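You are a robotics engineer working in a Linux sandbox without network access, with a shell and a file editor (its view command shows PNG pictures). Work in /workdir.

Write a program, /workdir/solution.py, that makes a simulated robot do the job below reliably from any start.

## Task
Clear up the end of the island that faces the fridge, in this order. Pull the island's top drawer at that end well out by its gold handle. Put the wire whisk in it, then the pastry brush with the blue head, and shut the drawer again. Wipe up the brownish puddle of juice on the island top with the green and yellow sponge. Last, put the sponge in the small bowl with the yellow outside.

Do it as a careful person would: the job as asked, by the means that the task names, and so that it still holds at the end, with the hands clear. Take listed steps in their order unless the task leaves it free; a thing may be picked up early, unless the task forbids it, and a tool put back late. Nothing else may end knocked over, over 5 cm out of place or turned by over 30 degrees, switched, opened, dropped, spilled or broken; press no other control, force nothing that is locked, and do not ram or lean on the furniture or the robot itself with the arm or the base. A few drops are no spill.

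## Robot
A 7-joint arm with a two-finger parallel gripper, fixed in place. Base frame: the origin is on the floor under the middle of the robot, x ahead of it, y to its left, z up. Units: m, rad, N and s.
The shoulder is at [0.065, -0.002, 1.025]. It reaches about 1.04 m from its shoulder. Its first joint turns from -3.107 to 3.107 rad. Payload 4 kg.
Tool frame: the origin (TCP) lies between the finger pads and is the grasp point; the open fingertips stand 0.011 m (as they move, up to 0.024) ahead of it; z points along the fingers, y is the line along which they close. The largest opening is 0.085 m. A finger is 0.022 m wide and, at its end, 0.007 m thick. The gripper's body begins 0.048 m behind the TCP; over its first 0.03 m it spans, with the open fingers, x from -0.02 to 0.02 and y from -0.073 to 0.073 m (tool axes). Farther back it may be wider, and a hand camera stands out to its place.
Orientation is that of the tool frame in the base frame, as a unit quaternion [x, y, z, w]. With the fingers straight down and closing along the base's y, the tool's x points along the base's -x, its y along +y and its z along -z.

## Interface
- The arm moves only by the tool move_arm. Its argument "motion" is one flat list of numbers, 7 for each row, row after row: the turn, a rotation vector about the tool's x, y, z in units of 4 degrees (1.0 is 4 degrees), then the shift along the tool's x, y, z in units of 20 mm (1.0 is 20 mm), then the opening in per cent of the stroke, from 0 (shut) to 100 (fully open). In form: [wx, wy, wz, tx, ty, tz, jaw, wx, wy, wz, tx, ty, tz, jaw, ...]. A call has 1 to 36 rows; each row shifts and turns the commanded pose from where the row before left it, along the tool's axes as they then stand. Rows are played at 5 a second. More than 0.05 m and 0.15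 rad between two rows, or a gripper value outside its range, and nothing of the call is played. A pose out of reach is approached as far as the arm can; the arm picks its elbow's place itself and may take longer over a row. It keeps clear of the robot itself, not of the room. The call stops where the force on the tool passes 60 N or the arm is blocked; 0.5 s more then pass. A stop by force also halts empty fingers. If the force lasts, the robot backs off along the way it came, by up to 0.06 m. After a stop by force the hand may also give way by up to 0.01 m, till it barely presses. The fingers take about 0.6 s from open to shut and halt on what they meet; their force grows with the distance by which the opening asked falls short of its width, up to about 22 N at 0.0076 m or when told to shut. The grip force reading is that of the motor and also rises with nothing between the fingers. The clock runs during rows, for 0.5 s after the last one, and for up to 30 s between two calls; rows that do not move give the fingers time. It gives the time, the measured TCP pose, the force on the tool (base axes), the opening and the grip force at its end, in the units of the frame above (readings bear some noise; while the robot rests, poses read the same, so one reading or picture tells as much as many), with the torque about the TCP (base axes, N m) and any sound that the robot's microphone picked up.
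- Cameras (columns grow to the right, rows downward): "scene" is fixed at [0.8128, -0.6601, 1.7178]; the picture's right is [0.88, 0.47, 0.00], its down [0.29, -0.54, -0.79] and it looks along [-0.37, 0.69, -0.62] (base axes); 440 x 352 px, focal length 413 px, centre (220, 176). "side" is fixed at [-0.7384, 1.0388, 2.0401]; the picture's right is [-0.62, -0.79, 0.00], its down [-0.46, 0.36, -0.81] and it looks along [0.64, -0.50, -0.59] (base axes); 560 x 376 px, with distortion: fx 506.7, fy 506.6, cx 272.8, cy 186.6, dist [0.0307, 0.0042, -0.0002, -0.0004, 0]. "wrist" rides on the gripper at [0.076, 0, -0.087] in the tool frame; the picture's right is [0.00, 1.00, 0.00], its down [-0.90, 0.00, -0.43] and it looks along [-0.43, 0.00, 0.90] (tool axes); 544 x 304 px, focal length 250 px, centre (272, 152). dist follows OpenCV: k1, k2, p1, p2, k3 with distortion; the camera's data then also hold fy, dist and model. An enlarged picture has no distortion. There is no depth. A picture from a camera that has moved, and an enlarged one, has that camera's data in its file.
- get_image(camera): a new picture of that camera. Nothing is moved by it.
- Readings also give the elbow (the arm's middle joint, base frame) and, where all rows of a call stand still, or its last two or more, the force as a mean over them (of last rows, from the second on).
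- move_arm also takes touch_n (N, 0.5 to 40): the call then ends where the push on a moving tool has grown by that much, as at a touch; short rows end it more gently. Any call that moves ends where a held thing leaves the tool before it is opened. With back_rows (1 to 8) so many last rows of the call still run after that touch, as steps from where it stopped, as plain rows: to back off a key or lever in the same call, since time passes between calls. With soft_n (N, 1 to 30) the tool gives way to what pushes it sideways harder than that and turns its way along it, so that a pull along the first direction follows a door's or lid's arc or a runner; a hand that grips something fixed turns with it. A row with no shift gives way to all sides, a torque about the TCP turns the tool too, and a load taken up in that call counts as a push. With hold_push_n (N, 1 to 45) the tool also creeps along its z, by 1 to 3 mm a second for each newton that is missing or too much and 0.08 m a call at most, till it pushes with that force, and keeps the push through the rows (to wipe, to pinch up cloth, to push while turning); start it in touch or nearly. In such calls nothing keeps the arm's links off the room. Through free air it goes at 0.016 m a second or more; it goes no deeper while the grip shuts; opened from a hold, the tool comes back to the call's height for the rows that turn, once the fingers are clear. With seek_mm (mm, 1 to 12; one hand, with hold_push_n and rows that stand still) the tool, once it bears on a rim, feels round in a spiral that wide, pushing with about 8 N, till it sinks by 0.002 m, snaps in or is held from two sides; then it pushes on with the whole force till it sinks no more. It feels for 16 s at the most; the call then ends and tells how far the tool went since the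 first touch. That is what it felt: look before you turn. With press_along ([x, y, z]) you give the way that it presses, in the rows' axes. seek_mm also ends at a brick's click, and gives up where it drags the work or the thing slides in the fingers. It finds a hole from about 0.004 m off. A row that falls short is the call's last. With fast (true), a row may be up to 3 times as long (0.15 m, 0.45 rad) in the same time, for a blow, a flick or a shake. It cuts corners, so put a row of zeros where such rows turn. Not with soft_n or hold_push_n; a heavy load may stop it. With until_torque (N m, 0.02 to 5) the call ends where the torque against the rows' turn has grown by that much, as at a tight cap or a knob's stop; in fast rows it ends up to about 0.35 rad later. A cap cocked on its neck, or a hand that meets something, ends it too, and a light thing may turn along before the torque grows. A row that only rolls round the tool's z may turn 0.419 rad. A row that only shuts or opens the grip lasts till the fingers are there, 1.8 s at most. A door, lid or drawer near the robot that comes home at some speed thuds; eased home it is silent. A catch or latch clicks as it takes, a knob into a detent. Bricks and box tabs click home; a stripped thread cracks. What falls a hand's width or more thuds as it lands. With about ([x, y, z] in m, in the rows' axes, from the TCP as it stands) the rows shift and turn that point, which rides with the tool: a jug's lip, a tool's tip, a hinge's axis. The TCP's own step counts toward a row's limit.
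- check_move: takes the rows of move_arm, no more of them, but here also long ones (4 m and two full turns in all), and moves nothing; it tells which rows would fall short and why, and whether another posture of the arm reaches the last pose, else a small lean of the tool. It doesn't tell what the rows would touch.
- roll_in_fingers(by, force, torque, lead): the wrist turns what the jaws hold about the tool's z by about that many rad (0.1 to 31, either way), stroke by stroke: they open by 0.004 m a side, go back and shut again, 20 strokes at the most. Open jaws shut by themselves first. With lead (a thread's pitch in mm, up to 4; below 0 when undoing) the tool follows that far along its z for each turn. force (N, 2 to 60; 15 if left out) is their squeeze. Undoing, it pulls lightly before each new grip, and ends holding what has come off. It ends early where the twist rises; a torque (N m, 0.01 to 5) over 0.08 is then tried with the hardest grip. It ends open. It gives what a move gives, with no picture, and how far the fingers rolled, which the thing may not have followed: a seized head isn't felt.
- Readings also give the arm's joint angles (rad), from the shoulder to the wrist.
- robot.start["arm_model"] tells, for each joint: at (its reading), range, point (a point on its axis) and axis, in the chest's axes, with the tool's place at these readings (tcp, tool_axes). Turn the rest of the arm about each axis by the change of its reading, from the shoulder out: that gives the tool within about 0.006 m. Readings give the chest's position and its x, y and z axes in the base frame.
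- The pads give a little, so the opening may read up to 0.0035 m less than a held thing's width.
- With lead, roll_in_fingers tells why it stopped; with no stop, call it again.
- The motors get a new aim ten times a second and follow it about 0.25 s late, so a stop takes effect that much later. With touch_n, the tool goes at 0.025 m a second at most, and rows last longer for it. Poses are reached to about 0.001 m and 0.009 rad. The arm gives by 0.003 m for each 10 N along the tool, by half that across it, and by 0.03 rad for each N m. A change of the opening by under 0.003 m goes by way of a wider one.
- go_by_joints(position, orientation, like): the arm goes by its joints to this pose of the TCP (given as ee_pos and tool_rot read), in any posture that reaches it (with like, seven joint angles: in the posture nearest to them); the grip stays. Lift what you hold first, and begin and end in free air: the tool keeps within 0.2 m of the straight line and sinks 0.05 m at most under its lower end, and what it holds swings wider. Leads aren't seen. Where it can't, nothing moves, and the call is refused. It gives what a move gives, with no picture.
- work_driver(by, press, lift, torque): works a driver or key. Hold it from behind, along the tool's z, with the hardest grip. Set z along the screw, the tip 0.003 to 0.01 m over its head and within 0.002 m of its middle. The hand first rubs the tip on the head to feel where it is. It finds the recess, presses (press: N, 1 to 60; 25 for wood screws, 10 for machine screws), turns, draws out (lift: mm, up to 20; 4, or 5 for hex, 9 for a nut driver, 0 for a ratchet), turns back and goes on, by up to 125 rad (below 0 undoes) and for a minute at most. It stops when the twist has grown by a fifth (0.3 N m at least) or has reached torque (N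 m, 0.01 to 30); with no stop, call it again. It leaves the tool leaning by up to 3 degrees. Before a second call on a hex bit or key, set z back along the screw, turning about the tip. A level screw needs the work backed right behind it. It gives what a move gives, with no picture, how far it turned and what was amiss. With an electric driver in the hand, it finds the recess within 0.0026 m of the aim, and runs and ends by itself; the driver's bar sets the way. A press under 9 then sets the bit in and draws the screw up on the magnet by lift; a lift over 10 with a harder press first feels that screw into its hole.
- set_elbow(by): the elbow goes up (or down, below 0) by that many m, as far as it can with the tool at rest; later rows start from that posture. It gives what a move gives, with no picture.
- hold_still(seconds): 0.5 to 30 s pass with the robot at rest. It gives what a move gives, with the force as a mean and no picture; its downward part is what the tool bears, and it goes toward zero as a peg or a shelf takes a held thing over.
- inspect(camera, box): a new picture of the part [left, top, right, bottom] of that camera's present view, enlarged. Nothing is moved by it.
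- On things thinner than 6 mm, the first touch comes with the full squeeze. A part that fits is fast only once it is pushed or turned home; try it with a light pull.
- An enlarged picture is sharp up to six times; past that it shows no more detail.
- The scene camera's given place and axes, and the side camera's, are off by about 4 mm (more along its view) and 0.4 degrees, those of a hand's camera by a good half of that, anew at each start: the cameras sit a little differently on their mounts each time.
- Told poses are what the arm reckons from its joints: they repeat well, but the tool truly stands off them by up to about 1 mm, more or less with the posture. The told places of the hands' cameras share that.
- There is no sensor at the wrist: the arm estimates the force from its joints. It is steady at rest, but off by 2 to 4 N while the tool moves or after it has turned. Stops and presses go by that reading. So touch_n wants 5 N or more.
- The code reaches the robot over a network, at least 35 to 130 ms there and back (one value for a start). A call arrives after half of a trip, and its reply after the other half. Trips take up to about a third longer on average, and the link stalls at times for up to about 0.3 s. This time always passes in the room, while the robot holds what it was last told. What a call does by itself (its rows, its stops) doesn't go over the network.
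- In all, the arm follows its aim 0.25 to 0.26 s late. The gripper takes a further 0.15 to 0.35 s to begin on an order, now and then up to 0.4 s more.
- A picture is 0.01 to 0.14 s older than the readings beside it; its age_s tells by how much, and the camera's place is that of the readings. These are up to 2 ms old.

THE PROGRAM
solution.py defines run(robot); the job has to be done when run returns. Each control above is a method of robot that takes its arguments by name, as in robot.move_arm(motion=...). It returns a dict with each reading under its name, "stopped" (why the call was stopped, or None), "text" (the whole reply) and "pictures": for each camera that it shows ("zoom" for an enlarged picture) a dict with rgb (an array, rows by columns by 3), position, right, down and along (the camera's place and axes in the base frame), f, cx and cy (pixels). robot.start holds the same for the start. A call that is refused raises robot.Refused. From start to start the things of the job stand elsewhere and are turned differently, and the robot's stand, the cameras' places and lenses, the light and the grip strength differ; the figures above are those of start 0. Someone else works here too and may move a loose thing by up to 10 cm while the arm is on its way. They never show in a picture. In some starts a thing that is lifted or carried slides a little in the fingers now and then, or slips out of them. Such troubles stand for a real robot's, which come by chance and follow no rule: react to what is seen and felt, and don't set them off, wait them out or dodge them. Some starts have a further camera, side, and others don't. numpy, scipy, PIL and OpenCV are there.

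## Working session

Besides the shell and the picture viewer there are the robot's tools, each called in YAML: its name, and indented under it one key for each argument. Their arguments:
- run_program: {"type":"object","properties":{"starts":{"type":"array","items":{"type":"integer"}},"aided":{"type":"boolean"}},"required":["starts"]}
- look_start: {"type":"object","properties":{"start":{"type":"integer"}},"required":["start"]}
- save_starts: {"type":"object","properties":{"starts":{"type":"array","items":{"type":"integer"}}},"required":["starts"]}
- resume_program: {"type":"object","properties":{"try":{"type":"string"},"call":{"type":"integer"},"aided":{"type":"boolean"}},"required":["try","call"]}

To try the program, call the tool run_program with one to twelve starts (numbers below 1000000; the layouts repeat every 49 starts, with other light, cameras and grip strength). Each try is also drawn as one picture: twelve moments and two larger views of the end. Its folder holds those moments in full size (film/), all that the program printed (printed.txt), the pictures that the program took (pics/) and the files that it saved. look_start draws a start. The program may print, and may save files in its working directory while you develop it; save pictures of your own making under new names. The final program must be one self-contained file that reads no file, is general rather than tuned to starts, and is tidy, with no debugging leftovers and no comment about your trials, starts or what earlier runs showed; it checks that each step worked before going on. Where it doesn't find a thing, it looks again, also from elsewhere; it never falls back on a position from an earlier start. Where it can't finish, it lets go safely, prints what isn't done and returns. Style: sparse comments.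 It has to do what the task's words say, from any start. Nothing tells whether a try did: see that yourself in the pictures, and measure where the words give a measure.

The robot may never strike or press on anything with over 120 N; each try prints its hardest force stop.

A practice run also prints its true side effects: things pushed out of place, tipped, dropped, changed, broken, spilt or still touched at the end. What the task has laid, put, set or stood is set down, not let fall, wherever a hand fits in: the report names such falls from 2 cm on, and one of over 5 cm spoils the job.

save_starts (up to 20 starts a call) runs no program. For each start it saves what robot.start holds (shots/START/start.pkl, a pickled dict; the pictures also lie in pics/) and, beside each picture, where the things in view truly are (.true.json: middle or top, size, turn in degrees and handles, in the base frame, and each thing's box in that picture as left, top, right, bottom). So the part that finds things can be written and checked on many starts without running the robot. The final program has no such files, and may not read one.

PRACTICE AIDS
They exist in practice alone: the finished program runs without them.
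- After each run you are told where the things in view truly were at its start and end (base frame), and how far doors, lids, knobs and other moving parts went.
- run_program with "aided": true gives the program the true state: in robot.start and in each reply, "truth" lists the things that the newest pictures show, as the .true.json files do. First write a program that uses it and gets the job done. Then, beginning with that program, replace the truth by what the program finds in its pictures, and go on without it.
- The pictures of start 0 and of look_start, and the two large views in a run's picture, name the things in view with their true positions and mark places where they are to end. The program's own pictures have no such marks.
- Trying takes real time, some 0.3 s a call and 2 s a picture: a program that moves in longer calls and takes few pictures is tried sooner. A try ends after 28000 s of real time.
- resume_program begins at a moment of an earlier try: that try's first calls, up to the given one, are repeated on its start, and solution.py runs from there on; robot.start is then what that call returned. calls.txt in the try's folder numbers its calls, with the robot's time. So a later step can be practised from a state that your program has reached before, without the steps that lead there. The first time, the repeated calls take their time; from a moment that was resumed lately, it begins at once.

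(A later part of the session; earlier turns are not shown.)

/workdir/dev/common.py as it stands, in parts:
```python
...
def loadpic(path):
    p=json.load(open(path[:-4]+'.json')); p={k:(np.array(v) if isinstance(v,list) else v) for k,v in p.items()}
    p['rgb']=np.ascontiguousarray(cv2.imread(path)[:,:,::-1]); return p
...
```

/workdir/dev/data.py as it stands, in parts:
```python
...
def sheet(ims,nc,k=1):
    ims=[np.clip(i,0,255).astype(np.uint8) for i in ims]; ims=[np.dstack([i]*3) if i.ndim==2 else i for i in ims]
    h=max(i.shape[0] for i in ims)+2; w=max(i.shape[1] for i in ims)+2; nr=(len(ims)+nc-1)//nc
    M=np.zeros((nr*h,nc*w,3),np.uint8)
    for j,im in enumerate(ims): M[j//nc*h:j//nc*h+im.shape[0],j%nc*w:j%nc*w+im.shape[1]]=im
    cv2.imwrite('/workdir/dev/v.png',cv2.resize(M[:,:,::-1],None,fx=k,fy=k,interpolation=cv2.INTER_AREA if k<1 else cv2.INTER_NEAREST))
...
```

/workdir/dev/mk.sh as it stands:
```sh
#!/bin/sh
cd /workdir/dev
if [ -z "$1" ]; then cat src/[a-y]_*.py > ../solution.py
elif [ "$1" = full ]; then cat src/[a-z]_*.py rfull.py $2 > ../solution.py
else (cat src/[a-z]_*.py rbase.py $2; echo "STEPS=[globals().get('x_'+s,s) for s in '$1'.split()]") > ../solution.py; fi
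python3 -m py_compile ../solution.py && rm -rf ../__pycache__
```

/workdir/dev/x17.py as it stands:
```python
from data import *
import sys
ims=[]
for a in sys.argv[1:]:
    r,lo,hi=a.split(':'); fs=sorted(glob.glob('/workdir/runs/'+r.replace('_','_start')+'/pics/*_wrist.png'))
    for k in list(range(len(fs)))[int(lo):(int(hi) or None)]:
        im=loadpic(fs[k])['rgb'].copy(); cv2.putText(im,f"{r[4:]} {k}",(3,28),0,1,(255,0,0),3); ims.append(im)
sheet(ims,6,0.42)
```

run_program:
  starts: [1313,1314,1315,1316,1317,1318,1319,1320,1321,1322,1323,1324]

```text
start 1313: the program ran to its end; ended at 195 s after 94 calls; force stops 0; side effects: none; picture: runs/082_start1313/film.png
truly, at the start (base frame, m): left top drawer middle [0.418, 0.504, 0.766], slid to 0.0 (shut 0.0, open 0.46); whisk middle [0.07, 0.72, 0.937], turned 90.0 degrees; pastry brush middle [0.18, 0.361, 0.916], turned 20.0 degrees; sponge middle [0.077, 0.505, 0.926]; cereal bowl middle [0.319, 0.735, 0.944], turned 58.0 degrees
truly, at the end (base frame, m): left top drawer middle [0.418, 0.504, 0.766], slid to 0.0 (shut 0.0, open 0.46); whisk middle [0.07, 0.72, 0.937], turned 90.0 degrees; pastry brush middle [0.18, 0.361, 0.916], turned 20.0 degrees; sponge middle [0.319, 0.736, 0.95]; cereal bowl middle [0.319, 0.735, 0.944], turned 58.0 degrees; lemon middle [0.5, 0.87, 0.938], turned 0.0 degrees; kitchen scale middle [0.62, 0.72, 0.919], turned 0.0 degrees; water jug middle [0.42, 1.0, 1.015], turned -60.0 degrees; serving bowl middle [0.17, 1.0, 0.96], turned 0.0 degrees; apple middle [0.137, 0.991, 0.955], turned 0.0 degrees; orange middle [0.203, 1.021, 0.956], turned 39.0 degrees; kitchen scale tare button middle [0.675, 0.634, 0.929], slid to -0.0 (shut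 0.0, open 0.002)
truly, parts that move: left top drawer slides from 0 (shut) to 460 (open) mm: 0 at the start, 0 to 82.5 on the way, 0 at the end; kitchen scale tare button slides from 0 (shut) to 2 (open) mm: -0 at the start, -0 to -0 on the way, -0 at the end; left pantry door turns from 0 (shut) to 95 (open) degrees: 0 at the start, 0 to 0 on the way, 0 at the end; right pantry door turns from 0 (shut) to 105 (open) degrees: 0 at the start, 0 to 0 on the way, 0 at the end; dial turns from 0 (shut) to 355 (open) degrees: 0 at the start, 0 to 0 on the way, 0 at the end
Not done: pulling the drawer well out and putting the whisk and the brush in (it meets the robot's pedestal after 0.08 m, too little for the hand)

start 1314: the program ran to its end; ended at 296 s after 137 calls; force stops 0; side effects: none; picture: runs/082_start1314/film.png
truly, at the start (base frame, m): left top drawer middle [0.652, 0.274, 0.766], slid to 0.0 (shut 0.0, open 0.46); whisk middle [0.53, 0.639, 0.937], turned 49.0 degrees; pastry brush middle [0.445, 0.302, 0.916], turned -142.0 degrees; sponge middle [0.347, 0.446, 0.926]; cereal bowl middle [0.707, 0.594, 0.944], turned -45.0 degrees
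truly, at the end (base frame, m): left top drawer middle [0.652, 0.274, 0.766], slid to 0.0 (shut 0.0, open 0.46); whisk middle [0.551, 0.285, 0.769], turned 136.0 degrees; pastry brush middle [0.58, 0.203, 0.748], turned 134.0 degrees; sponge middle [0.707, 0.595, 0.95]; cereal bowl middle [0.707, 0.594, 0.944], turned -45.0 degrees; apple middle [0.797, 0.816, 0.955], turned -45.0 degrees; serving bowl middle [0.827, 0.799, 0.96], turned -45.0 degrees; lemon middle [0.969, 0.474, 0.938], turned -45.0 degrees; orange middle [0.865, 0.791, 0.956], turned -6.0 degrees; water jug middle [1.004, 0.623, 1.015], turned -105.0 degrees
truly, parts that move: left top drawer slides from 0 (shut) to 460 (open) mm: 0 at the start, 0 to 181.7 on the way, 0 at the end; kitchen scale tare button slides from 0 (shut) to 2 (open) mm: -0 at the start, -0 to -0 on the way, -0 at the end; right pantry door turns from 0 (shut) to 105 (open) degrees: 0 at the start, 0 to 0 on the way, 0 at the end; left pantry door turns from 0 (shut) to 95 (open) degrees: 0 at the start, 0 to 0 on the way, 0 at the end; dial turns from 0 (shut) to 355 (open) degrees: 0 at the start, 0 to 0 on the way, 0 at the end
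All done.

start 1315: the program ran to its end; ended at 310 s after 135 calls; force stops 0; side effects: none; picture: runs/082_start1315/film.png
truly, at the start (base frame, m): left top drawer middle [0.654, -0.268, 0.766], slid to 0.0 (shut 0.0, open 0.46); whisk middle [0.87, 0.08, 0.937], turned 0.0 degrees; pastry brush middle [0.523, 0.058, 0.916], turned -56.0 degrees; sponge middle [0.804, -0.017, 0.926]; cereal bowl middle [0.874, -0.224, 0.944], turned 112.0 degrees
truly, at the end (base frame, m): left top drawer middle [0.654, -0.268, 0.766], slid to 0.0003 (shut 0.0, open 0.46); whisk middle [0.652, -0.116, 0.769], turned 90.0 degrees; pastry brush middle [0.551, -0.227, 0.748], turned 89.0 degrees; sponge middle [0.875, -0.222, 0.95]; cereal bowl middle [0.874, -0.224, 0.944], turned 112.0 degrees; lemon middle [1.02, -0.35, 0.938], turned -90.0 degrees; kitchen scale middle [0.87, -0.47, 0.919], turned -90.0 degrees; kitchen scale tare button middle [0.784, -0.525, 0.929], slid to -0.0 (shut 0.0, open 0.002); water jug middle [1.15, -0.27, 1.015], turned -150.0 degrees
truly, parts that move: left top drawer slides from 0 (shut) to 460 (open) mm: 0 at the start, 0 to 285.5 on the way, 0.3 at the end; kitchen scale tare button slides from 0 (shut) to 2 (open) mm: -0 at the start, -0 to -0 on the way, -0 at the end; right pantry door turns from 0 (shut) to 105 (open) degrees: 0 at the start, 0 to 0 on the way, 0 at the end; left pantry door turns from 0 (shut) to 95 (open) degrees: 0 at the start, 0 to 0 on the way, 0 at the end; dial turns from 0 (shut) to 355 (open) degrees: 0 at the start, 0 to 0 on the way, 0 at the end; blender speed dial turns from 0 (shut) to 120 (open) degrees: 0 at the start, 0 to 0 on the way, 0 at the end
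All done.

start 1316: the program ran to its end; ended at 355 s after 166 calls; force stops 0; side effects: none; picture: runs/082_start1316/film.png
truly, at the start (base frame, m): left top drawer middle [0.718, 0.554, 0.766], slid to 0.0 (shut 0.0, open 0.46); whisk middle [0.37, 0.77, 0.937], turned 90.0 degrees; pastry brush middle [0.66, 0.436, 0.916], turned 31.0 degrees; sponge middle [0.376, 0.551, 0.926]; cereal bowl middle [0.623, 0.793, 0.944], turned 81.0 degrees
truly, at the end (base frame, m): left top drawer middle [0.718, 0.554, 0.766], slid to 0.0 (shut 0.0, open 0.46); whisk middle [0.623, 0.661, 0.769], turned -1.0 degrees; pastry brush middle [0.57, 0.47, 0.747], turned -2.0 degrees; sponge middle [0.63, 0.801, 0.953]; cereal bowl middle [0.623, 0.793, 0.944], turned 80.0 degrees; lemon middle [0.8, 0.92, 0.938], turned 0.0 degrees; apple middle [0.437, 1.041, 0.955], turned 0.0 degrees; serving bowl middle [0.47, 1.05, 0.96], turned 0.0 degrees; orange middle [0.503, 1.071, 0.956], turned 39.0 degrees; water jug middle [0.72, 1.05, 1.015], turned -60.0 degrees; kitchen scale middle [0.92, 0.77, 0.919], turned 0.0 degrees
truly, parts that move: left top drawer slides from 0 (shut) to 460 (open) mm: 0 at the start, 0 to 394.9 on the way, 0 at the end; left pantry door turns from 0 (shut) to 95 (open) degrees: 0 at the start, 0 to 0 on the way, 0 at the end; right pantry door turns from 0 (shut) to 105 (open) degrees: 0 at the start, 0 to 0 on the way, 0 at the end; kitchen scale tare button slides from 0 (shut) to 2 (open) mm: -0 at the start, -0 to -0 on the way, -0 at the end; dial turns from 0 (shut) to 355 (open) degrees: 0 at the start, 0 to 0 on the way, 0 at the end
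Trying again: the whisk slipped out.
Trying again: the whisk slipped out.
Trying again: the brush slipped out.
Trying again: the arm finds no way there.
Trying again: the brush slipped out.
The brush already lies in the drawer.
All done.

start 1317: the program ran to its end; ended at 290 s after 137 calls; force stops 0; side effects: none; picture: runs/082_start1317/film.png
truly, at the start (base frame, m): left top drawer middle [0.518, 0.604, 0.766], slid to 0.0 (shut 0.0, open 0.46); whisk middle [0.17, 0.82, 0.937], turned 90.0 degrees; pastry brush middle [0.342, 0.49, 0.916], turned -67.0 degrees; sponge middle [0.161, 0.593, 0.926]; cereal bowl middle [0.425, 0.885, 0.944], turned -5.0 degrees
truly, at the end (base frame, m): left top drawer middle [0.518, 0.604, 0.766], slid to 0.0 (shut 0.0, open 0.46); whisk middle [0.366, 0.53, 0.769], turned 180.0 degrees; pastry brush middle [0.525, 0.507, 0.748], turned 0.0 degrees; sponge middle [0.43, 0.895, 0.953]; cereal bowl middle [0.426, 0.885, 0.944], turned -6.0 degrees; lemon middle [0.6, 0.97, 0.938], turned 0.0 degrees; serving bowl middle [0.27, 1.1, 0.96], turned 0.0 degrees; apple middle [0.237, 1.091, 0.955], turned 0.0 degrees; water jug middle [0.52, 1.1, 1.015], turned -60.0 degrees; kitchen scale middle [0.72, 0.82, 0.919], turned 0.0 degrees; orange middle [0.303, 1.121, 0.956], turned 39.0 degrees; kitchen scale tare button middle [0.775, 0.734, 0.929], slid to -0.0 (shut 0.0, open 0.002)
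truly, parts that move: left top drawer slides from 0 (shut) to 460 (open) mm: 0 at the start, 0 to 182.5 on the way, 0 at the end; kitchen scale tare button slides from 0 (shut) to 2 (open) mm: -0 at the start, -0 to -0 on the way, -0 at the end; right pantry door turns from 0 (shut) to 105 (open) degrees: 0 at the start, 0 to 0 on the way, 0 at the end; left pantry door turns from 0 (shut) to 95 (open) degrees: 0 at the start, 0 to 0 on the way, 0 at the end; dial turns from 0 (shut) to 355 (open) degrees: 0 at the start, 0 to 0 on the way, 0 at the end
All done.

start 1318: the program ran to its end; ended at 307 s after 131 calls; force stops 0; side effects: none; picture: runs/082_start1318/film.png
truly, at the start (base frame, m): left top drawer middle [0.468, 0.654, 0.766], slid to 0.0 (shut 0.0, open 0.46); whisk middle [0.12, 0.87, 0.937], turned 90.0 degrees; pastry brush middle [0.319, 0.506, 0.916], turned -105.0 degrees; sponge middle [0.083, 0.657, 0.926]; cereal bowl middle [0.25, 0.924, 0.944], turned -3.0 degrees
truly, at the end (base frame, m): left top drawer middle [0.468, 0.654, 0.766], slid to 0.0 (shut 0.0, open 0.46); whisk middle [0.315, 0.609, 0.769], turned -177.0 degrees; pastry brush middle [0.434, 0.578, 0.748], turned 0.0 degrees; sponge middle [0.253, 0.938, 0.954]; cereal bowl middle [0.25, 0.924, 0.944], turned -4.0 degrees; apple middle [0.187, 1.141, 0.955], turned 0.0 degrees; serving bowl middle [0.22, 1.15, 0.96], turned 0.0 degrees; orange middle [0.253, 1.171, 0.956], turned 39.0 degrees; lemon middle [0.55, 1.02, 0.938], turned 0.0 degrees
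truly, parts that move: left top drawer slides from 0 (shut) to 460 (open) mm: 0 at the start, 0 to 232.5 on the way, 0 at the end; kitchen scale tare button slides from 0 (shut) to 2 (open) mm: -0 at the start, -0 to -0 on the way, -0 at the end; left pantry door turns from 0 (shut) to 95 (open) degrees: 0 at the start, 0 to 0 on the way, 0 at the end; right pantry door turns from 0 (shut) to 105 (open) degrees: 0 at the start, 0 to 0 on the way, 0 at the end
All done.

start 1319: the program ran to its end; ended at 184 s after 90 calls; force stops 0; side effects: none; picture: runs/082_start1319/film.png
truly, at the start (base frame, m): left top drawer middle [0.318, 0.504, 0.766], slid to 0.0 (shut 0.0, open 0.46); whisk middle [-0.009, 0.655, 0.937], turned -179.0 degrees; pastry brush middle [0.176, 0.345, 0.916], turned -3.0 degrees; sponge middle [0.257, 0.451, 0.926]; cereal bowl middle [0.281, 0.729, 0.944], turned -93.0 degrees
truly, at the end (base frame, m): left top drawer middle [0.318, 0.504, 0.766], slid to 0.0 (shut 0.0, open 0.46); whisk middle [-0.009, 0.655, 0.937], turned -179.0 degrees; pastry brush middle [0.176, 0.345, 0.916], turned -3.0 degrees; sponge middle [0.28, 0.731, 0.95]; cereal bowl middle [0.281, 0.729, 0.944], turned -93.0 degrees; lemon middle [0.4, 0.87, 0.938], turned 0.0 degrees; kitchen scale middle [0.52, 0.72, 0.919], turned 0.0 degrees; kitchen scale tare button middle [0.575, 0.634, 0.929], slid to -0.0 (shut 0.0, open 0.002); water jug middle [0.32, 1.0, 1.015], turned -60.0 degrees; serving bowl middle [0.07, 1.0, 0.96], turned 0.0 degrees
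truly, parts that move: left top drawer slides from 0 (shut) to 460 (open) mm: 0 at the start, 0 to 82.5 on the way, 0 at the end; kitchen scale tare button slides from 0 (shut) to 2 (open) mm: -0 at the start, -0 to -0 on the way, -0 at the end; right pantry door turns from 0 (shut) to 105 (open) degrees: 0 at the start, 0 to 0 on the way, 0 at the end; left pantry door turns from 0 (shut) to 95 (open) degrees: 0 at the start, 0 to 0 on the way, 0 at the end; dial turns from 0 (shut) to 355 (open) degrees: 0 at the start, 0 to 0 on the way, 0 at the end
Not done: pulling the drawer well out and putting the whisk and the brush in (it meets the robot's pedestal after 0.08 m, too little for the hand)

start 1320: the program ran to its end; ended at 308 s after 142 calls; force stops 0; side effects: none; picture: runs/082_start1320/film.png
truly, at the start (base frame, m): left top drawer middle [0.368, 0.654, 0.766], slid to 0.0 (shut 0.0, open 0.46); whisk middle [0.02, 0.87, 0.937], turned 90.0 degrees; pastry brush middle [0.066, 0.506, 0.916], turned -133.0 degrees; sponge middle [0.055, 0.675, 0.926]; cereal bowl middle [0.276, 0.879, 0.944], turned 49.0 degrees
truly, at the end (base frame, m): left top drawer middle [0.368, 0.654, 0.766], slid to 0.0 (shut 0.0, open 0.46); whisk middle [0.183, 0.607, 0.769], turned 179.0 degrees; pastry brush middle [0.34, 0.578, 0.748], turned 0.0 degrees; sponge middle [0.276, 0.882, 0.951]; cereal bowl middle [0.276, 0.879, 0.944], turned 49.0 degrees; lemon middle [0.45, 1.02, 0.938], turned 0.0 degrees; kitchen scale middle [0.57, 0.87, 0.919], turned 0.0 degrees; kitchen scale tare button middle [0.625, 0.784, 0.929], slid to -0.0 (shut 0.0, open 0.002)
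truly, parts that move: left top drawer slides from 0 (shut) to 460 (open) mm: 0 at the start, 0 to 232.5 on the way, 0 at the end; kitchen scale tare button slides from 0 (shut) to 2 (open) mm: -0 at the start, -0 to -0 on the way, -0 at the end; right pantry door turns from 0 (shut) to 105 (open) degrees: 0 at the start, 0 to 0 on the way, 0 at the end; left pantry door turns from 0 (shut) to 95 (open) degrees: 0 at the start, 0 to 0 on the way, 0 at the end; dial turns from 0 (shut) to 355 (open) degrees: 0 at the start, 0 to 0 on the way, 0 at the end
All done.

start 1321: the program ran to its end; ended at 320 s after 145 calls; force stops 0; side effects: none; picture: runs/082_start1321/film.png
truly, at the start (base frame, m): left top drawer middle [0.722, 0.132, 0.766], slid to 0.0 (shut 0.0, open 0.46); whisk middle [0.629, 0.531, 0.937], turned 45.0 degrees; pastry brush middle [0.493, 0.217, 0.916], turned 150.0 degrees; sponge middle [0.463, 0.388, 0.926]; cereal bowl middle [0.785, 0.415, 0.944], turned 111.0 degrees
truly, at the end (base frame, m): left top drawer middle [0.722, 0.132, 0.766], slid to 0.0 (shut 0.0, open 0.46); whisk middle [0.597, 0.168, 0.769], turned 138.0 degrees; pastry brush middle [0.654, 0.068, 0.748], turned 135.0 degrees; sponge middle [0.788, 0.417, 0.951]; cereal bowl middle [0.785, 0.415, 0.944], turned 111.0 degrees; apple middle [0.868, 0.675, 0.955], turned -45.0 degrees; serving bowl middle [0.898, 0.658, 0.96], turned -45.0 degrees; lemon middle [1.039, 0.333, 0.938], turned -45.0 degrees; orange middle [0.936, 0.65, 0.956], turned -6.0 degrees; water jug middle [1.075, 0.481, 1.015], turned -105.0 degrees
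truly, parts that move: left top drawer slides from 0 (shut) to 460 (open) mm: 0 at the start, 0 to 197 on the way, 0 at the end; kitchen scale tare button slides from 0 (shut) to 2 (open) mm: -0 at the start, -0 to -0 on the way, -0 at the end; right pantry door turns from 0 (shut) to 105 (open) degrees: 0 at the start, 0 to 0 on the way, 0 at the end; left pantry door turns from 0 (shut) to 95 (open) degrees: 0 at the start, 0 to 0 on the way, 0 at the end
Trying again: the whisk slipped out.
All done.

start 1322: the program ran to its end; ended at 345 s after 149 calls; force stops 0; side effects: none; picture: runs/082_start1322/film.png
truly, at the start (base frame, m): left top drawer middle [0.568, 0.554, 0.766], slid to 0.0 (shut 0.0, open 0.46); whisk middle [0.185, 0.751, 0.937], turned -77.0 degrees; pastry brush middle [0.355, 0.413, 0.916], turned 88.0 degrees; sponge middle [0.194, 0.4, 0.926]; cereal bowl middle [0.478, 0.775, 0.944], turned 82.0 degrees
truly, at the end (base frame, m): left top drawer middle [0.568, 0.554, 0.766], slid to 0.0 (shut 0.0, open 0.46); whisk middle [0.467, 0.671, 0.769], turned 0.0 degrees; pastry brush middle [0.469, 0.456, 0.748], turned 1.0 degrees; sponge middle [0.481, 0.779, 0.951]; cereal bowl middle [0.478, 0.775, 0.944], turned 82.0 degrees; lemon middle [0.65, 0.92, 0.938], turned 0.0 degrees; kitchen scale middle [0.77, 0.77, 0.919], turned 0.0 degrees; apple middle [0.287, 1.041, 0.955], turned 0.0 degrees; serving bowl middle [0.32, 1.05, 0.96], turned 0.0 degrees
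truly, parts that move: left top drawer slides from 0 (shut) to 460 (open) mm: 0 at the start, 0 to 401.6 on the way, 0 at the end; kitchen scale tare button slides from 0 (shut) to 2 (open) mm: -0 at the start, -0 to -0 on the way, -0 at the end; right pantry door turns from 0 (shut) to 105 (open) degrees: 0 at the start, 0 to 0 on the way, 0 at the end; left pantry door turns from 0 (shut) to 95 (open) degrees: 0 at the start, 0 to 0 on the way, 0 at the end; dial turns from 0 (shut) to 355 (open) degrees: 0 at the start, 0 to 0 on the way, 0 at the end
All done.

start 1323: the program ran to its end; ended at 178 s after 88 calls; force stops 0; side effects: none; picture: runs/082_start1323/film.png
truly, at the start (base frame, m): left top drawer middle [0.581, 0.132, 0.766], slid to 0.0 (shut 0.0, open 0.46); whisk middle [0.462, 0.532, 0.937], turned -112.0 degrees; pastry brush middle [0.235, 0.259, 0.916], turned -33.0 degrees; sponge middle [0.342, 0.342, 0.926]; cereal bowl middle [0.697, 0.376, 0.944], turned 57.0 degrees
truly, at the end (base frame, m): left top drawer middle [0.581, 0.132, 0.766], slid to 0.0 (shut 0.0, open 0.46); whisk middle [0.462, 0.532, 0.937], turned -112.0 degrees; pastry brush middle [0.235, 0.259, 0.916], turned -33.0 degrees; sponge middle [0.698, 0.378, 0.951]; cereal bowl middle [0.697, 0.376, 0.944], turned 57.0 degrees; lemon middle [0.898, 0.332, 0.938], turned -45.0 degrees; water jug middle [0.933, 0.481, 1.015], turned -105.0 degrees; kitchen scale middle [0.877, 0.141, 0.919], turned -45.0 degrees; serving bowl middle [0.757, 0.658, 0.96], turned -45.0 degrees; apple middle [0.727, 0.675, 0.955], turned -45.0 degrees; orange middle [0.795, 0.65, 0.956], turned -6.0 degrees; kitchen scale tare button middle [0.855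, 0.042, 0.929], slid to -0.0 (shut 0.0, open 0.002)
truly, parts that move: left top drawer slides from 0 (shut) to 460 (open) mm: 0 at the start, 0 to 31.7 on the way, 0 at the end; kitchen scale tare button slides from 0 (shut) to 2 (open) mm: -0 at the start, -0 to -0 on the way, -0 at the end; right pantry door turns from 0 (shut) to 105 (open) degrees: 0 at the start, 0 to 0 on the way, 0 at the end; left pantry door turns from 0 (shut) to 95 (open) degrees: 0 at the start, 0 to 0 on the way, 0 at the end; dial turns from 0 (shut) to 355 (open) degrees: 0 at the start, 0 to 0 on the way, 0 at the end
Not done: pulling the drawer well out and putting the whisk and the brush in (it meets the robot's pedestal after 0.03 m, too little for the hand)

start 1324: the program ran to its end; ended at 167 s after 76 calls; force stops 0; side effects: none; picture: runs/082_start1324/film.png
truly, at the start (base frame, m): left top drawer middle [0.418, 0.504, 0.766], slid to 0.0 (shut 0.0, open 0.46); whisk middle [0.082, 0.695, 0.937], turned -55.0 degrees; pastry brush middle [0.257, 0.393, 0.916], turned 114.0 degrees; sponge middle [0.057, 0.497, 0.926]; cereal bowl middle [0.304, 0.761, 0.944], turned -31.0 degrees
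truly, at the end (base frame, m): left top drawer middle [0.418, 0.504, 0.766], slid to 0.0 (shut 0.0, open 0.46); whisk middle [0.082, 0.695, 0.937], turned -55.0 degrees; pastry brush middle [0.257, 0.393, 0.916], turned 114.0 degrees; sponge middle [0.304, 0.76, 0.95]; cereal bowl middle [0.304, 0.761, 0.944], turned -31.0 degrees; lemon middle [0.5, 0.87, 0.938], turned 0.0 degrees; water jug middle [0.42, 1.0, 1.015], turned -60.0 degrees; serving bowl middle [0.17, 1.0, 0.96], turned 0.0 degrees; apple middle [0.137, 0.991, 0.955], turned 0.0 degrees; orange middle [0.203, 1.021, 0.956], turned 39.0 degrees; kitchen scale middle [0.62, 0.72, 0.919], turned 0.0 degrees
truly, parts that move: left top drawer slides from 0 (shut) to 460 (open) mm: 0 at the start, 0 to 82.5 on the way, 0 at the end; right pantry door turns from 0 (shut) to 105 (open) degrees: 0 at the start, 0 to 0 on the way, 0 at the end; left pantry door turns from 0 (shut) to 95 (open) degrees: 0 at the start, 0 to 0 on the way, 0 at the end; kitchen scale tare button slides from 0 (shut) to 2 (open) mm: -0 at the start, -0 to -0 on the way, -0 at the end; dial turns from 0 (shut) to 355 (open) degrees: 0 at the start, 0 to 0 on the way, 0 at the end
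Not done: pulling the drawer well out and putting the whisk and the brush in (it meets the robot's pedestal after 0.08 m, too little for the hand)
```

run_program:
  starts: [1325,1326,1327,1328,1329,1330,1331,1332,1333,1334,1335,1336]

```text
start 1325: the program ran to its end; ended at 374 s after 185 calls; force stops 0; side effects: sponge was laid on the spill, not wiped over it; pastry brush was let fall 3 cm into its place; picture: runs/083_start1325/film.png
truly, at the start (base frame, m): left top drawer middle [0.468, 0.554, 0.766], slid to 0.0 (shut 0.0, open 0.46); whisk middle [0.136, 0.741, 0.937], turned 71.0 degrees; pastry brush middle [0.291, 0.414, 0.916], turned 92.0 degrees; sponge middle [0.154, 0.508, 0.926]; cereal bowl middle [0.392, 0.76, 0.944], turned -173.0 degrees
truly, at the end (base frame, m): left top drawer middle [0.468, 0.554, 0.766], slid to 0.0 (shut 0.0, open 0.46); whisk middle [0.368, 0.536, 0.767], turned 104.0 degrees; pastry brush middle [0.296, 0.495, 0.748], turned 103.0 degrees; sponge middle [0.235, 0.423, 0.758]; cereal bowl middle [0.392, 0.76, 0.944], turned -173.0 degrees
truly, parts that move: left top drawer slides from 0 (shut) to 460 (open) mm: 0 at the start, 0 to 132.5 on the way, 0 at the end; kitchen scale tare button slides from 0 (shut) to 2 (open) mm: -0 at the start, -0 to -0 on the way, -0 at the end; right pantry door turns from 0 (shut) to 105 (open) degrees: 0 at the start, 0 to 0 on the way, 0 at the end; left pantry door turns from 0 (shut) to 95 (open) degrees: 0 at the start, 0 to 0 on the way, 0 at the end
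Not done: wiping up the juice (the sponge was not found); putting the sponge in the bowl (the sponge was not found)

start 1326: the program ran to its end; ended at 169 s after 86 calls; force stops 0; side effects: none; picture: runs/083_start1326/film.png
truly, at the start (base frame, m): left top drawer middle [0.581, 0.132, 0.766], slid to 0.0 (shut 0.0, open 0.46); whisk middle [0.477, 0.52, 0.937], turned -120.0 degrees; pastry brush middle [0.254, 0.248, 0.916], turned -69.0 degrees; sponge middle [0.357, 0.326, 0.926]; cereal bowl middle [0.641, 0.422, 0.944], turned -16.0 degrees
truly, at the end (base frame, m): left top drawer middle [0.581, 0.132, 0.766], slid to 0.0 (shut 0.0, open 0.46); whisk middle [0.477, 0.52, 0.937], turned -120.0 degrees; pastry brush middle [0.254, 0.248, 0.916], turned -69.0 degrees; sponge middle [0.642, 0.422, 0.95]; cereal bowl middle [0.641, 0.422, 0.944], turned -16.0 degrees; serving bowl middle [0.757, 0.658, 0.96], turned -45.0 degrees; apple middle [0.727, 0.675, 0.955], turned -45.0 degrees; lemon middle [0.898, 0.332, 0.938], turned -45.0 degrees; orange middle [0.795, 0.65, 0.956], turned -6.0 degrees; water jug middle [0.933, 0.481, 1.015], turned -105.0 degrees; kitchen scale middle [0.877, 0.141, 0.919], turned -45.0 degrees
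truly, parts that move: left top drawer slides from 0 (shut) to 460 (open) mm: 0 at the start, 0 to 31.7 on the way, 0 at the end; kitchen scale tare button slides from 0 (shut) to 2 (open) mm: -0 at the start, -0 to -0 on the way, -0 at the end; right pantry door turns from 0 (shut) to 105 (open) degrees: 0 at the start, 0 to 0 on the way, 0 at the end; left pantry door turns from 0 (shut) to 95 (open) degrees: 0 at the start, 0 to 0 on the way, 0 at the end; dial turns from 0 (shut) to 355 (open) degrees: 0 at the start, 0 to 0 on the way, 0 at the end
Not done: pulling the drawer well out and putting the whisk and the brush in (it meets the robot's pedestal after 0.03 m, too little for the hand)

start 1327: the program ran to its end; ended at 281 s after 128 calls; force stops 0; side effects: none; picture: runs/083_start1327/film.png
truly, at the start (base frame, m): left top drawer middle [0.722, 0.061, 0.766], slid to 0.0 (shut 0.0, open 0.46); whisk middle [0.629, 0.46, 0.937], turned 45.0 degrees; pastry brush middle [0.498, 0.089, 0.916], turned 109.0 degrees; sponge middle [0.409, 0.246, 0.926]; cereal bowl middle [0.842, 0.284, 0.944], turned -121.0 degrees
truly, at the end (base frame, m): left top drawer middle [0.722, 0.061, 0.766], slid to 0.0 (shut 0.0, open 0.46); whisk middle [0.57, 0.119, 0.769], turned 135.0 degrees; pastry brush middle [0.609, 0.042, 0.748], turned -44.0 degrees; sponge middle [0.843, 0.285, 0.951]; cereal bowl middle [0.842, 0.284, 0.944], turned -121.0 degrees; lemon middle [1.039, 0.262, 0.938], turned -45.0 degrees; kitchen scale middle [1.018, 0.071, 0.919], turned -45.0 degrees; water jug middle [1.075, 0.411, 1.015], turned -105.0 degrees; serving bowl middle [0.898, 0.587, 0.96], turned -45.0 degrees; apple middle [0.868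, 0.604, 0.955], turned -45.0 degrees; orange middle [0.936, 0.579, 0.956], turned -6.0 degrees; kitchen scale tare button middle [0.996, -0.029, 0.929], slid to -0.0 (shut 0.0, open 0.002)
truly, parts that move: left top drawer slides from 0 (shut) to 460 (open) mm: 0 at the start, 0 to 197.1 on the way, 0 at the end; kitchen scale tare button slides from 0 (shut) to 2 (open) mm: -0 at the start, -0 to -0 on the way, -0 at the end; right pantry door turns from 0 (shut) to 105 (open) degrees: 0 at the start, 0 to 0 on the way, 0 at the end; left pantry door turns from 0 (shut) to 95 (open) degrees: 0 at the start, 0 to 0 on the way, 0 at the end; dial turns from 0 (shut) to 355 (open) degrees: 0 at the start, 0 to 0 on the way, 0 at the end
All done.

start 1328: the program ran to its end; ended at 282 s after 127 calls; force stops 0; side effects: none; picture: runs/083_start1328/film.png
truly, at the start (base frame, m): left top drawer middle [0.518, 0.604, 0.766], slid to 0.0 (shut 0.0, open 0.46); whisk middle [0.17, 0.82, 0.937], turned 90.0 degrees; pastry brush middle [0.319, 0.469, 0.916], turned 13.0 degrees; sponge middle [0.236, 0.576, 0.926]; cereal bowl middle [0.318, 0.855, 0.944], turned 117.0 degrees
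truly, at the end (base frame, m): left top drawer middle [0.518, 0.604, 0.766], slid to 0.0 (shut 0.0, open 0.46); whisk middle [0.327, 0.527, 0.769], turned 180.0 degrees; pastry brush middle [0.487, 0.505, 0.748], turned -1.0 degrees; sponge middle [0.32, 0.862, 0.952]; cereal bowl middle [0.318, 0.855, 0.944], turned 117.0 degrees; apple middle [0.237, 1.091, 0.955], turned 0.0 degrees; serving bowl middle [0.27, 1.1, 0.96], turned 0.0 degrees; orange middle [0.303, 1.121, 0.956], turned 39.0 degrees; lemon middle [0.6, 0.97, 0.938], turned 0.0 degrees
truly, parts that move: left top drawer slides from 0 (shut) to 460 (open) mm: 0 at the start, 0 to 182.5 on the way, 0 at the end; kitchen scale tare button slides from 0 (shut) to 2 (open) mm: -0 at the start, -0 to -0 on the way, -0 at the end; left pantry door turns from 0 (shut) to 95 (open) degrees: 0 at the start, 0 to 0 on the way, 0 at the end; right pantry door turns from 0 (shut) to 105 (open) degrees: 0 at the start, 0 to 0 on the way, 0 at the end
All done.

start 1329: the program ran to its end; ended at 180 s after 87 calls; force stops 0; side effects: none; picture: runs/083_start1329/film.png
truly, at the start (base frame, m): left top drawer middle [0.418, 0.504, 0.766], slid to 0.0 (shut 0.0, open 0.46); whisk middle [0.07, 0.72, 0.937], turned 90.0 degrees; pastry brush middle [0.166, 0.342, 0.916], turned -31.0 degrees; sponge middle [0.042, 0.509, 0.926]; cereal bowl middle [0.303, 0.77, 0.944], turned 174.0 degrees
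truly, at the end (base frame, m): left top drawer middle [0.418, 0.504, 0.766], slid to 0.0 (shut 0.0, open 0.46); whisk middle [0.07, 0.72, 0.937], turned 90.0 degrees; pastry brush middle [0.166, 0.342, 0.916], turned -31.0 degrees; sponge middle [0.305, 0.774, 0.951]; cereal bowl middle [0.303, 0.77, 0.944], turned 174.0 degrees; lemon middle [0.5, 0.87, 0.938], turned 0.0 degrees; water jug middle [0.42, 1.0, 1.015], turned -60.0 degrees; serving bowl middle [0.17, 1.0, 0.96], turned 0.0 degrees; apple middle [0.137, 0.991, 0.955], turned 0.0 degrees; orange middle [0.203, 1.021, 0.956], turned 39.0 degrees; kitchen scale middle [0.62, 0.72, 0.919], turned 0.0 degrees
truly, parts that move: left top drawer slides from 0 (shut) to 460 (open) mm: 0 at the start, 0 to 82.5 on the way, 0 at the end; left pantry door turns from 0 (shut) to 95 (open) degrees: 0 at the start, 0 to 0 on the way, 0 at the end; right pantry door turns from 0 (shut) to 105 (open) degrees: 0 at the start, 0 to 0 on the way, 0 at the end; kitchen scale tare button slides from 0 (shut) to 2 (open) mm: -0 at the start, -0 to -0 on the way, -0 at the end; dial turns from 0 (shut) to 355 (open) degrees: 0 at the start, 0 to 0 on the way, 0 at the end
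Not done: pulling the drawer well out and putting the whisk and the brush in (it meets the robot's pedestal after 0.08 m, too little for the hand)

start 1330: the program ran to its end; ended at 269 s after 128 calls; force stops 0; side effects: none; picture: runs/083_start1330/film.png
truly, at the start (base frame, m): left top drawer middle [0.518, 0.604, 0.766], slid to 0.0 (shut 0.0, open 0.46); whisk middle [0.17, 0.82, 0.937], turned 90.0 degrees; pastry brush middle [0.172, 0.464, 0.916], turned -27.0 degrees; sponge middle [0.276, 0.6, 0.926]; cereal bowl middle [0.312, 0.86, 0.944], turned 97.0 degrees
truly, at the end (base frame, m): left top drawer middle [0.518, 0.604, 0.766], slid to 0.0 (shut 0.0, open 0.46); whisk middle [0.333, 0.528, 0.769], turned 179.0 degrees; pastry brush middle [0.519, 0.504, 0.748], turned 0.0 degrees; sponge middle [0.315, 0.867, 0.952]; cereal bowl middle [0.312, 0.86, 0.944], turned 97.0 degrees; apple middle [0.237, 1.091, 0.955], turned 0.0 degrees; serving bowl middle [0.27, 1.1, 0.96], turned 0.0 degrees; orange middle [0.303, 1.121, 0.956], turned 39.0 degrees
truly, parts that move: left top drawer slides from 0 (shut) to 460 (open) mm: 0 at the start, 0 to 182.5 on the way, 0 at the end; kitchen scale tare button slides from 0 (shut) to 2 (open) mm: -0 at the start, -0 to -0 on the way, -0 at the end; right pantry door turns from 0 (shut) to 105 (open) degrees: 0 at the start, 0 to 0 on the way, 0 at the end; left pantry door turns from 0 (shut) to 95 (open) degrees: 0 at the start, 0 to 0 on the way, 0 at the end
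All done.

start 1331: the program ran to its end; ended at 307 s after 137 calls; force stops 0; side effects: none; picture: runs/083_start1331/film.png
truly, at the start (base frame, m): left top drawer middle [0.568, 0.554, 0.766], slid to 0.0 (shut 0.0, open 0.46); whisk middle [0.22, 0.77, 0.937], turned 90.0 degrees; pastry brush middle [0.323, 0.444, 0.916], turned 2.0 degrees; sponge middle [0.216, 0.553, 0.926]; cereal bowl middle [0.448, 0.812, 0.944], turned -86.0 degrees
truly, at the end (base frame, m): left top drawer middle [0.568, 0.554, 0.766], slid to 0.0 (shut 0.0, open 0.46); whisk middle [0.484, 0.67, 0.769], turned 179.0 degrees; pastry brush middle [0.502, 0.455, 0.748], turned 0.0 degrees; sponge middle [0.453, 0.822, 0.953]; cereal bowl middle [0.448, 0.812, 0.944], turned -86.0 degrees; lemon middle [0.65, 0.92, 0.938], turned 0.0 degrees; apple middle [0.287, 1.041, 0.955], turned 0.0 degrees; serving bowl middle [0.32, 1.05, 0.96], turned 0.0 degrees; orange middle [0.353, 1.071, 0.956], turned 39.0 degrees; water jug middle [0.57, 1.05, 1.015], turned -60.0 degrees; kitchen scale middle [0.77, 0.77, 0.919], turned 0.0 degrees
truly, parts that move: left top drawer slides from 0 (shut) to 460 (open) mm: 0 at the start, 0 to 401.7 on the way, 0 at the end; kitchen scale tare button slides from 0 (shut) to 2 (open) mm: -0 at the start, -0 to -0 on the way, -0 at the end; left pantry door turns from 0 (shut) to 95 (open) degrees: 0 at the start, 0 to 0 on the way, 0 at the end; right pantry door turns from 0 (shut) to 105 (open) degrees: 0 at the start, 0 to 0 on the way, 0 at the end
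All done.

start 1332: the program ran to its end; ended at 359 s after 166 calls; force stops 0; side effects: none; picture: runs/083_start1332/film.png
truly, at the start (base frame, m): left top drawer middle [0.618, 0.504, 0.766], slid to 0.0 (shut 0.0, open 0.46); whisk middle [0.27, 0.72, 0.937], turned 90.0 degrees; pastry brush middle [0.319, 0.368, 0.916], turned -20.0 degrees; sponge middle [0.307, 0.492, 0.926]; cereal bowl middle [0.502, 0.732, 0.944], turned 149.0 degrees
truly, at the end (base frame, m): left top drawer middle [0.618, 0.504, 0.766], slid to 0.0 (shut 0.0, open 0.46); whisk middle [0.467, 0.614, 0.769], turned 179.0 degrees; pastry brush middle [0.467, 0.407, 0.748], turned -180.0 degrees; sponge middle [0.504, 0.734, 0.951]; cereal bowl middle [0.502, 0.732, 0.944], turned 149.0 degrees; lemon middle [0.7, 0.87, 0.938], turned 0.0 degrees; apple middle [0.337, 0.991, 0.955], turned 0.0 degrees; serving bowl middle [0.37, 1.0, 0.96], turned 0.0 degrees; water jug middle [0.62, 1.0, 1.015], turned -60.0 degrees; orange middle [0.403, 1.021, 0.956], turned 39.0 degrees; kitchen scale middle [0.82, 0.72, 0.919], turned 0.0 degrees
truly, parts that move: left top drawer slides from 0 (shut) to 460 (open) mm: 0 at the start, 0 to 396.7 on the way, 0 at the end; kitchen scale tare button slides from 0 (shut) to 2 (open) mm: -0 at the start, -0 to -0 on the way, -0 at the end; left pantry door turns from 0 (shut) to 95 (open) degrees: 0 at the start, 0 to 0 on the way, 0 at the end; right pantry door turns from 0 (shut) to 105 (open) degrees: 0 at the start, 0 to 0 on the way, 0 at the end
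Trying again: the whisk slipped out.
Trying again: the whisk slipped out.
Trying again: the brush slipped out.
All done.

start 1333: the program ran to its end; ended at 347 s after 159 calls; force stops 0; side effects: none; picture: runs/083_start1333/film.png
truly, at the start (base frame, m): left top drawer middle [0.368, 0.554, 0.766], slid to 0.0 (shut 0.0, open 0.46); whisk middle [0.003, 0.696, 0.937], turned 74.0 degrees; pastry brush middle [0.149, 0.457, 0.916], turned -178.0 degrees; sponge middle [0.025, 0.386, 0.926]; cereal bowl middle [0.18, 0.785, 0.944], turned -107.0 degrees
truly, at the end (base frame, m): left top drawer middle [0.368, 0.554, 0.766], slid to -0.0 (shut 0.0, open 0.46); whisk middle [0.267, 0.54, 0.767], turned 103.0 degrees; pastry brush middle [0.367, 0.485, 0.748], turned 114.0 degrees; sponge middle [0.179, 0.787, 0.95]; cereal bowl middle [0.18, 0.785, 0.944], turned -107.0 degrees; apple middle [0.087, 1.041, 0.955], turned 0.0 degrees; serving bowl middle [0.12, 1.05, 0.96], turned 0.0 degrees; lemon middle [0.45, 0.92, 0.938], turned 0.0 degrees; orange middle [0.153, 1.071, 0.956], turned 39.0 degrees; water jug middle [0.37, 1.05, 1.015], turned -60.0 degrees
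truly, parts that move: left top drawer slides from 0 (shut) to 460 (open) mm: 0 at the start, 0 to 132.5 on the way, -0 at the end; kitchen scale tare button slides from 0 (shut) to 2 (open) mm: -0 at the start, -0 to -0 on the way, -0 at the end; right pantry door turns from 0 (shut) to 105 (open) degrees: 0 at the start, 0 to 0 on the way, 0 at the end; left pantry door turns from 0 (shut) to 95 (open) degrees: 0 at the start, 0 to 0 on the way, 0 at the end
All done.

start 1334: the program ran to its end; ended at 312 s after 136 calls; force stops 0; side effects: none; picture: runs/083_start1334/film.png
truly, at the start (base frame, m): left top drawer middle [0.793, -0.151, 0.766], slid to 0.0 (shut 0.0, open 0.46); whisk middle [0.622, 0.21, 0.937], turned 41.0 degrees; pastry brush middle [0.595, -0.059, 0.916], turned 141.0 degrees; sponge middle [0.535, -0.148, 0.926]; cereal bowl middle [0.832, 0.142, 0.944], turned -68.0 degrees
truly, at the end (base frame, m): left top drawer middle [0.793, -0.151, 0.766], slid to 0.0 (shut 0.0, open 0.46); whisk middle [0.744, 0.063, 0.769], turned 134.0 degrees; pastry brush middle [0.648, -0.142, 0.748], turned 135.0 degrees; sponge middle [0.834, 0.141, 0.951]; cereal bowl middle [0.832, 0.142, 0.944], turned -68.0 degrees; apple middle [0.939, 0.392, 0.955], turned -45.0 degrees; serving bowl middle [0.969, 0.375, 0.96], turned -45.0 degrees; orange middle [1.007, 0.367, 0.956], turned -6.0 degrees; lemon middle [1.11, 0.05, 0.938], turned -45.0 degrees; water jug middle [1.145, 0.198, 1.015], turned -105.0 degrees
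truly, parts that move: left top drawer slides from 0 (shut) to 460 (open) mm: 0 at the start, 0 to 400.4 on the way, 0 at the end; kitchen scale tare button slides from 0 (shut) to 2 (open) mm: -0 at the start, -0 to -0 on the way, -0 at the end; left pantry door turns from 0 (shut) to 95 (open) degrees: 0 at the start, 0 to 0 on the way, 0 at the end; right pantry door turns from 0 (shut) to 105 (open) degrees: 0 at the start, 0 to 0 on the way, 0 at the end
All done.

start 1335: the program ran to its end; ended at 295 s after 135 calls; force stops 0; side effects: none; picture: runs/083_start1335/film.png
truly, at the start (base frame, m): left top drawer middle [0.618, 0.504, 0.766], slid to 0.0 (shut 0.0, open 0.46); whisk middle [0.27, 0.72, 0.937], turned 90.0 degrees; pastry brush middle [0.408, 0.36, 0.916], turned 23.0 degrees; sponge middle [0.264, 0.511, 0.926]; cereal bowl middle [0.516, 0.764, 0.944], turned 96.0 degrees
truly, at the end (base frame, m): left top drawer middle [0.618, 0.504, 0.766], slid to 0.0 (shut 0.0, open 0.46); whisk middle [0.499, 0.614, 0.769], turned 179.0 degrees; pastry brush middle [0.517, 0.406, 0.748], turned 0.0 degrees; sponge middle [0.519, 0.77, 0.951]; cereal bowl middle [0.516, 0.764, 0.944], turned 96.0 degrees; lemon middle [0.7, 0.87, 0.938], turned 0.0 degrees; apple middle [0.337, 0.991, 0.955], turned 0.0 degrees; serving bowl middle [0.37, 1.0, 0.96], turned 0.0 degrees; orange middle [0.403, 1.021, 0.956], turned 39.0 degrees; water jug middle [0.62, 1.0, 1.015], turned -60.0 degrees; kitchen scale middle [0.82, 0.72, 0.919], turned 0.0 degrees
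truly, parts that move: left top drawer slides from 0 (shut) to 460 (open) mm: 0 at the start, 0 to 396.1 on the way, 0 at the end; kitchen scale tare button slides from 0 (shut) to 2 (open) mm: -0 at the start, -0 to -0 on the way, -0 at the end; left pantry door turns from 0 (shut) to 95 (open) degrees: 0 at the start, 0 to 0 on the way, 0 at the end; right pantry door turns from 0 (shut) to 105 (open) degrees: 0 at the start, 0 to 0 on the way, 0 at the end; dial turns from 0 (shut) to 355 (open) degrees: 0 at the start, 0 to 0 on the way, 0 at the end
All done.

start 1336: the program ran to its end; ended at 180 s after 89 calls; force stops 0; side effects: none; picture: runs/083_start1336/film.png
truly, at the start (base frame, m): left top drawer middle [0.652, 0.132, 0.766], slid to 0.0 (shut 0.0, open 0.46); whisk middle [0.558, 0.531, 0.937], turned 45.0 degrees; pastry brush middle [0.429, 0.281, 0.916], turned -150.0 degrees; sponge middle [0.479, 0.137, 0.926]; cereal bowl middle [0.766, 0.344, 0.944], turned 132.0 degrees
truly, at the end (base frame, m): left top drawer middle [0.652, 0.132, 0.766], slid to 0.0 (shut 0.0, open 0.46); whisk middle [0.558, 0.531, 0.937], turned 45.0 degrees; pastry brush middle [0.429, 0.281, 0.916], turned -150.0 degrees; sponge middle [0.767, 0.344, 0.95]; cereal bowl middle [0.766, 0.344, 0.944], turned 132.0 degrees; lemon middle [0.969, 0.333, 0.938], turned -45.0 degrees; kitchen scale middle [0.947, 0.142, 0.919], turned -45.0 degrees; water jug middle [1.004, 0.481, 1.015], turned -105.0 degrees; kitchen scale tare button middle [0.926, 0.042, 0.929], slid to -0.0 (shut 0.0, open 0.002); serving bowl middle [0.827, 0.658, 0.96], turned -45.0 degrees; apple middle [0.797, 0.675, 0.955], turned -45.0 degrees; orange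 middle [0.865, 0.65, 0.956], turned -6.0 degrees
truly, parts that move: left top drawer slides from 0 (shut) to 460 (open) mm: 0 at the start, 0 to 96.9 on the way, 0 at the end; kitchen scale tare button slides from 0 (shut) to 2 (open) mm: -0 at the start, -0 to -0 on the way, -0 at the end; left pantry door turns from 0 (shut) to 95 (open) degrees: 0 at the start, 0 to 0 on the way, 0 at the end; right pantry door turns from 0 (shut) to 105 (open) degrees: 0 at the start, 0 to 0 on the way, 0 at the end; dial turns from 0 (shut) to 355 (open) degrees: 0 at the start, 0 to 0 on the way, 0 at the end
Not done: pulling the drawer well out and putting the whisk and the brush in (it meets the robot's pedestal after 0.10 m, too little for the hand)
```

```bash
cd /workdir/dev; python3 x17.py 083_1325:3:21
```

```text
(no output)
```

View /workdir/dev/v.png

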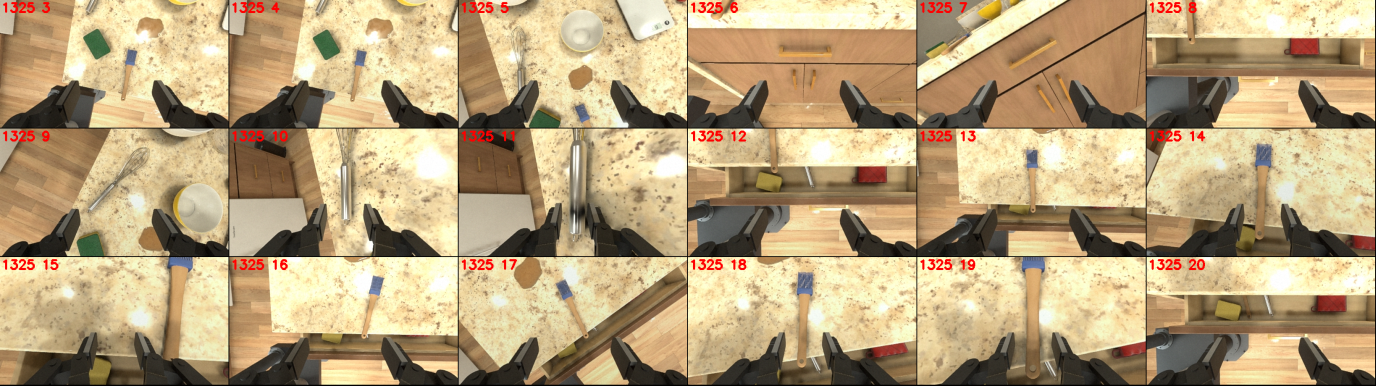

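```bash
cd /workdir; awk '{printf "%s:%.1f%s ", $1, $2-t, substr($4,1,2); t=$2}' runs/083_start1325/calls.txt | cut -d' ' -f48-76; grep get_image runs/083_start1325/calls.txt | sed -n 11p; cat > solution.py <<'E'
def run(robot):
    print([l for l in robot.start["text"].split("\n") if l[:5] in ("ee_po", "stopp", "gripp", "tool_")])
    robot.get_image(camera="wrist")
    r = robot.get_image(camera="scene")
    print([e for e in r["truth"] if e["name"] in ("whisk", "sponge")])
E
```

```text
48:1.6mo 49:2.2mo 50:0.1ge 51:1.7mo 52:1.2mo 53:4.4mo 54:7.9mo 55:4.4mo 56:1.4mo 57:4.5mo 58:3.5mo 59:2.0go 60:0.2ge 61:3.5mo 62:0.1ge 63:7.3mo 64:1.2go 65:0.1ge 66:1.1mo 67:2.2mo 68:0.1ge 69:1.3mo 70:2.3mo 71:1.7go 72:0.1ge 73:2.5mo 74:0.1ge 75:6.1mo 76:1.5go
50 119.2 s get_image
```

resume_program:
  try: "083_start1325"
  call: 53
  aided: true

```text
start 1325: the program ran to its end; ended at 127 s after 2 calls; force stops 0; side effects: whisk is still touched; sponge was laid on the spill, not wiped over it; picture: runs/084_start1325/film.png
truly, at the start (base frame, m): left top drawer middle [0.468, 0.554, 0.766], slid to 0.0 (shut 0.0, open 0.46); whisk middle [0.136, 0.741, 0.937], turned 71.0 degrees; pastry brush middle [0.291, 0.414, 0.916], turned 92.0 degrees; sponge middle [0.154, 0.508, 0.926]; cereal bowl middle [0.392, 0.76, 0.944], turned -173.0 degrees
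truly, at the end (base frame, m): left top drawer middle [0.468, 0.422, 0.766], slid to 0.1324 (shut 0.0, open 0.46); whisk middle [0.29, 0.283, 0.931], turned 176.0 degrees; pastry brush middle [0.291, 0.414, 0.916], turned 93.0 degrees; sponge middle [0.254, 0.289, 0.758]; cereal bowl middle [0.392, 0.76, 0.944], turned -173.0 degrees; oven glove middle [0.638, 0.437, 0.756], turned 90.0 degrees
truly, parts that move: left top drawer slides from 0 (shut) to 460 (open) mm: 0 at the start, 0 to 132.5 on the way, 132.4 at the end; kitchen scale tare button slides from 0 (shut) to 2 (open) mm: -0 at the start, -0 to -0 on the way, -0 at the end; right pantry door turns from 0 (shut) to 105 (open) degrees: 0 at the start, 0 to 0 on the way, 0 at the end; left pantry door turns from 0 (shut) to 95 (open) degrees: 0 at the start, 0 to 0 on the way, 0 at the end
['ee_pos: [0.3987, 0.2849, 0.983]', 'tool_rot: [0.001, 0.971, 0.002, -0.24]', 'gripper_width: 0.0205']
[{'name': 'whisk', 'centre': [0.29, 0.282, 0.931], 'size': [0.289, 0.056, 0.053], 'yaw': 176.0, 'tilt': 42, 'foot_top_z': [0.847, 1.016], 'handles': [[0.369, 0.286, 0.95]]}, {'name': 'sponge', 'centre': [0.254, 0.289, 0.758], 'corners': [[0.213, 0.325, 0.771], [0.205, 0.266, 0.771], [0.294, 0.254, 0.771], [0.302, 0.313, 0.771]], 'top_z': 0.774}]
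```

```bash
cd /workdir/dev; ./mk.sh; md5sum ../solution.py; python3 - <<'E'
from data import *
d=sorted(glob.glob('/workdir/runs/084*'))[0]
sheet([loadpic(f)['rgb'] for f in sorted(glob.glob(d+'/pics/*.png'))[-2:]],2,0.8)
E
```

```text
c6be214042de7feb0cfdb7b09857c0ef  ../solution.py
```

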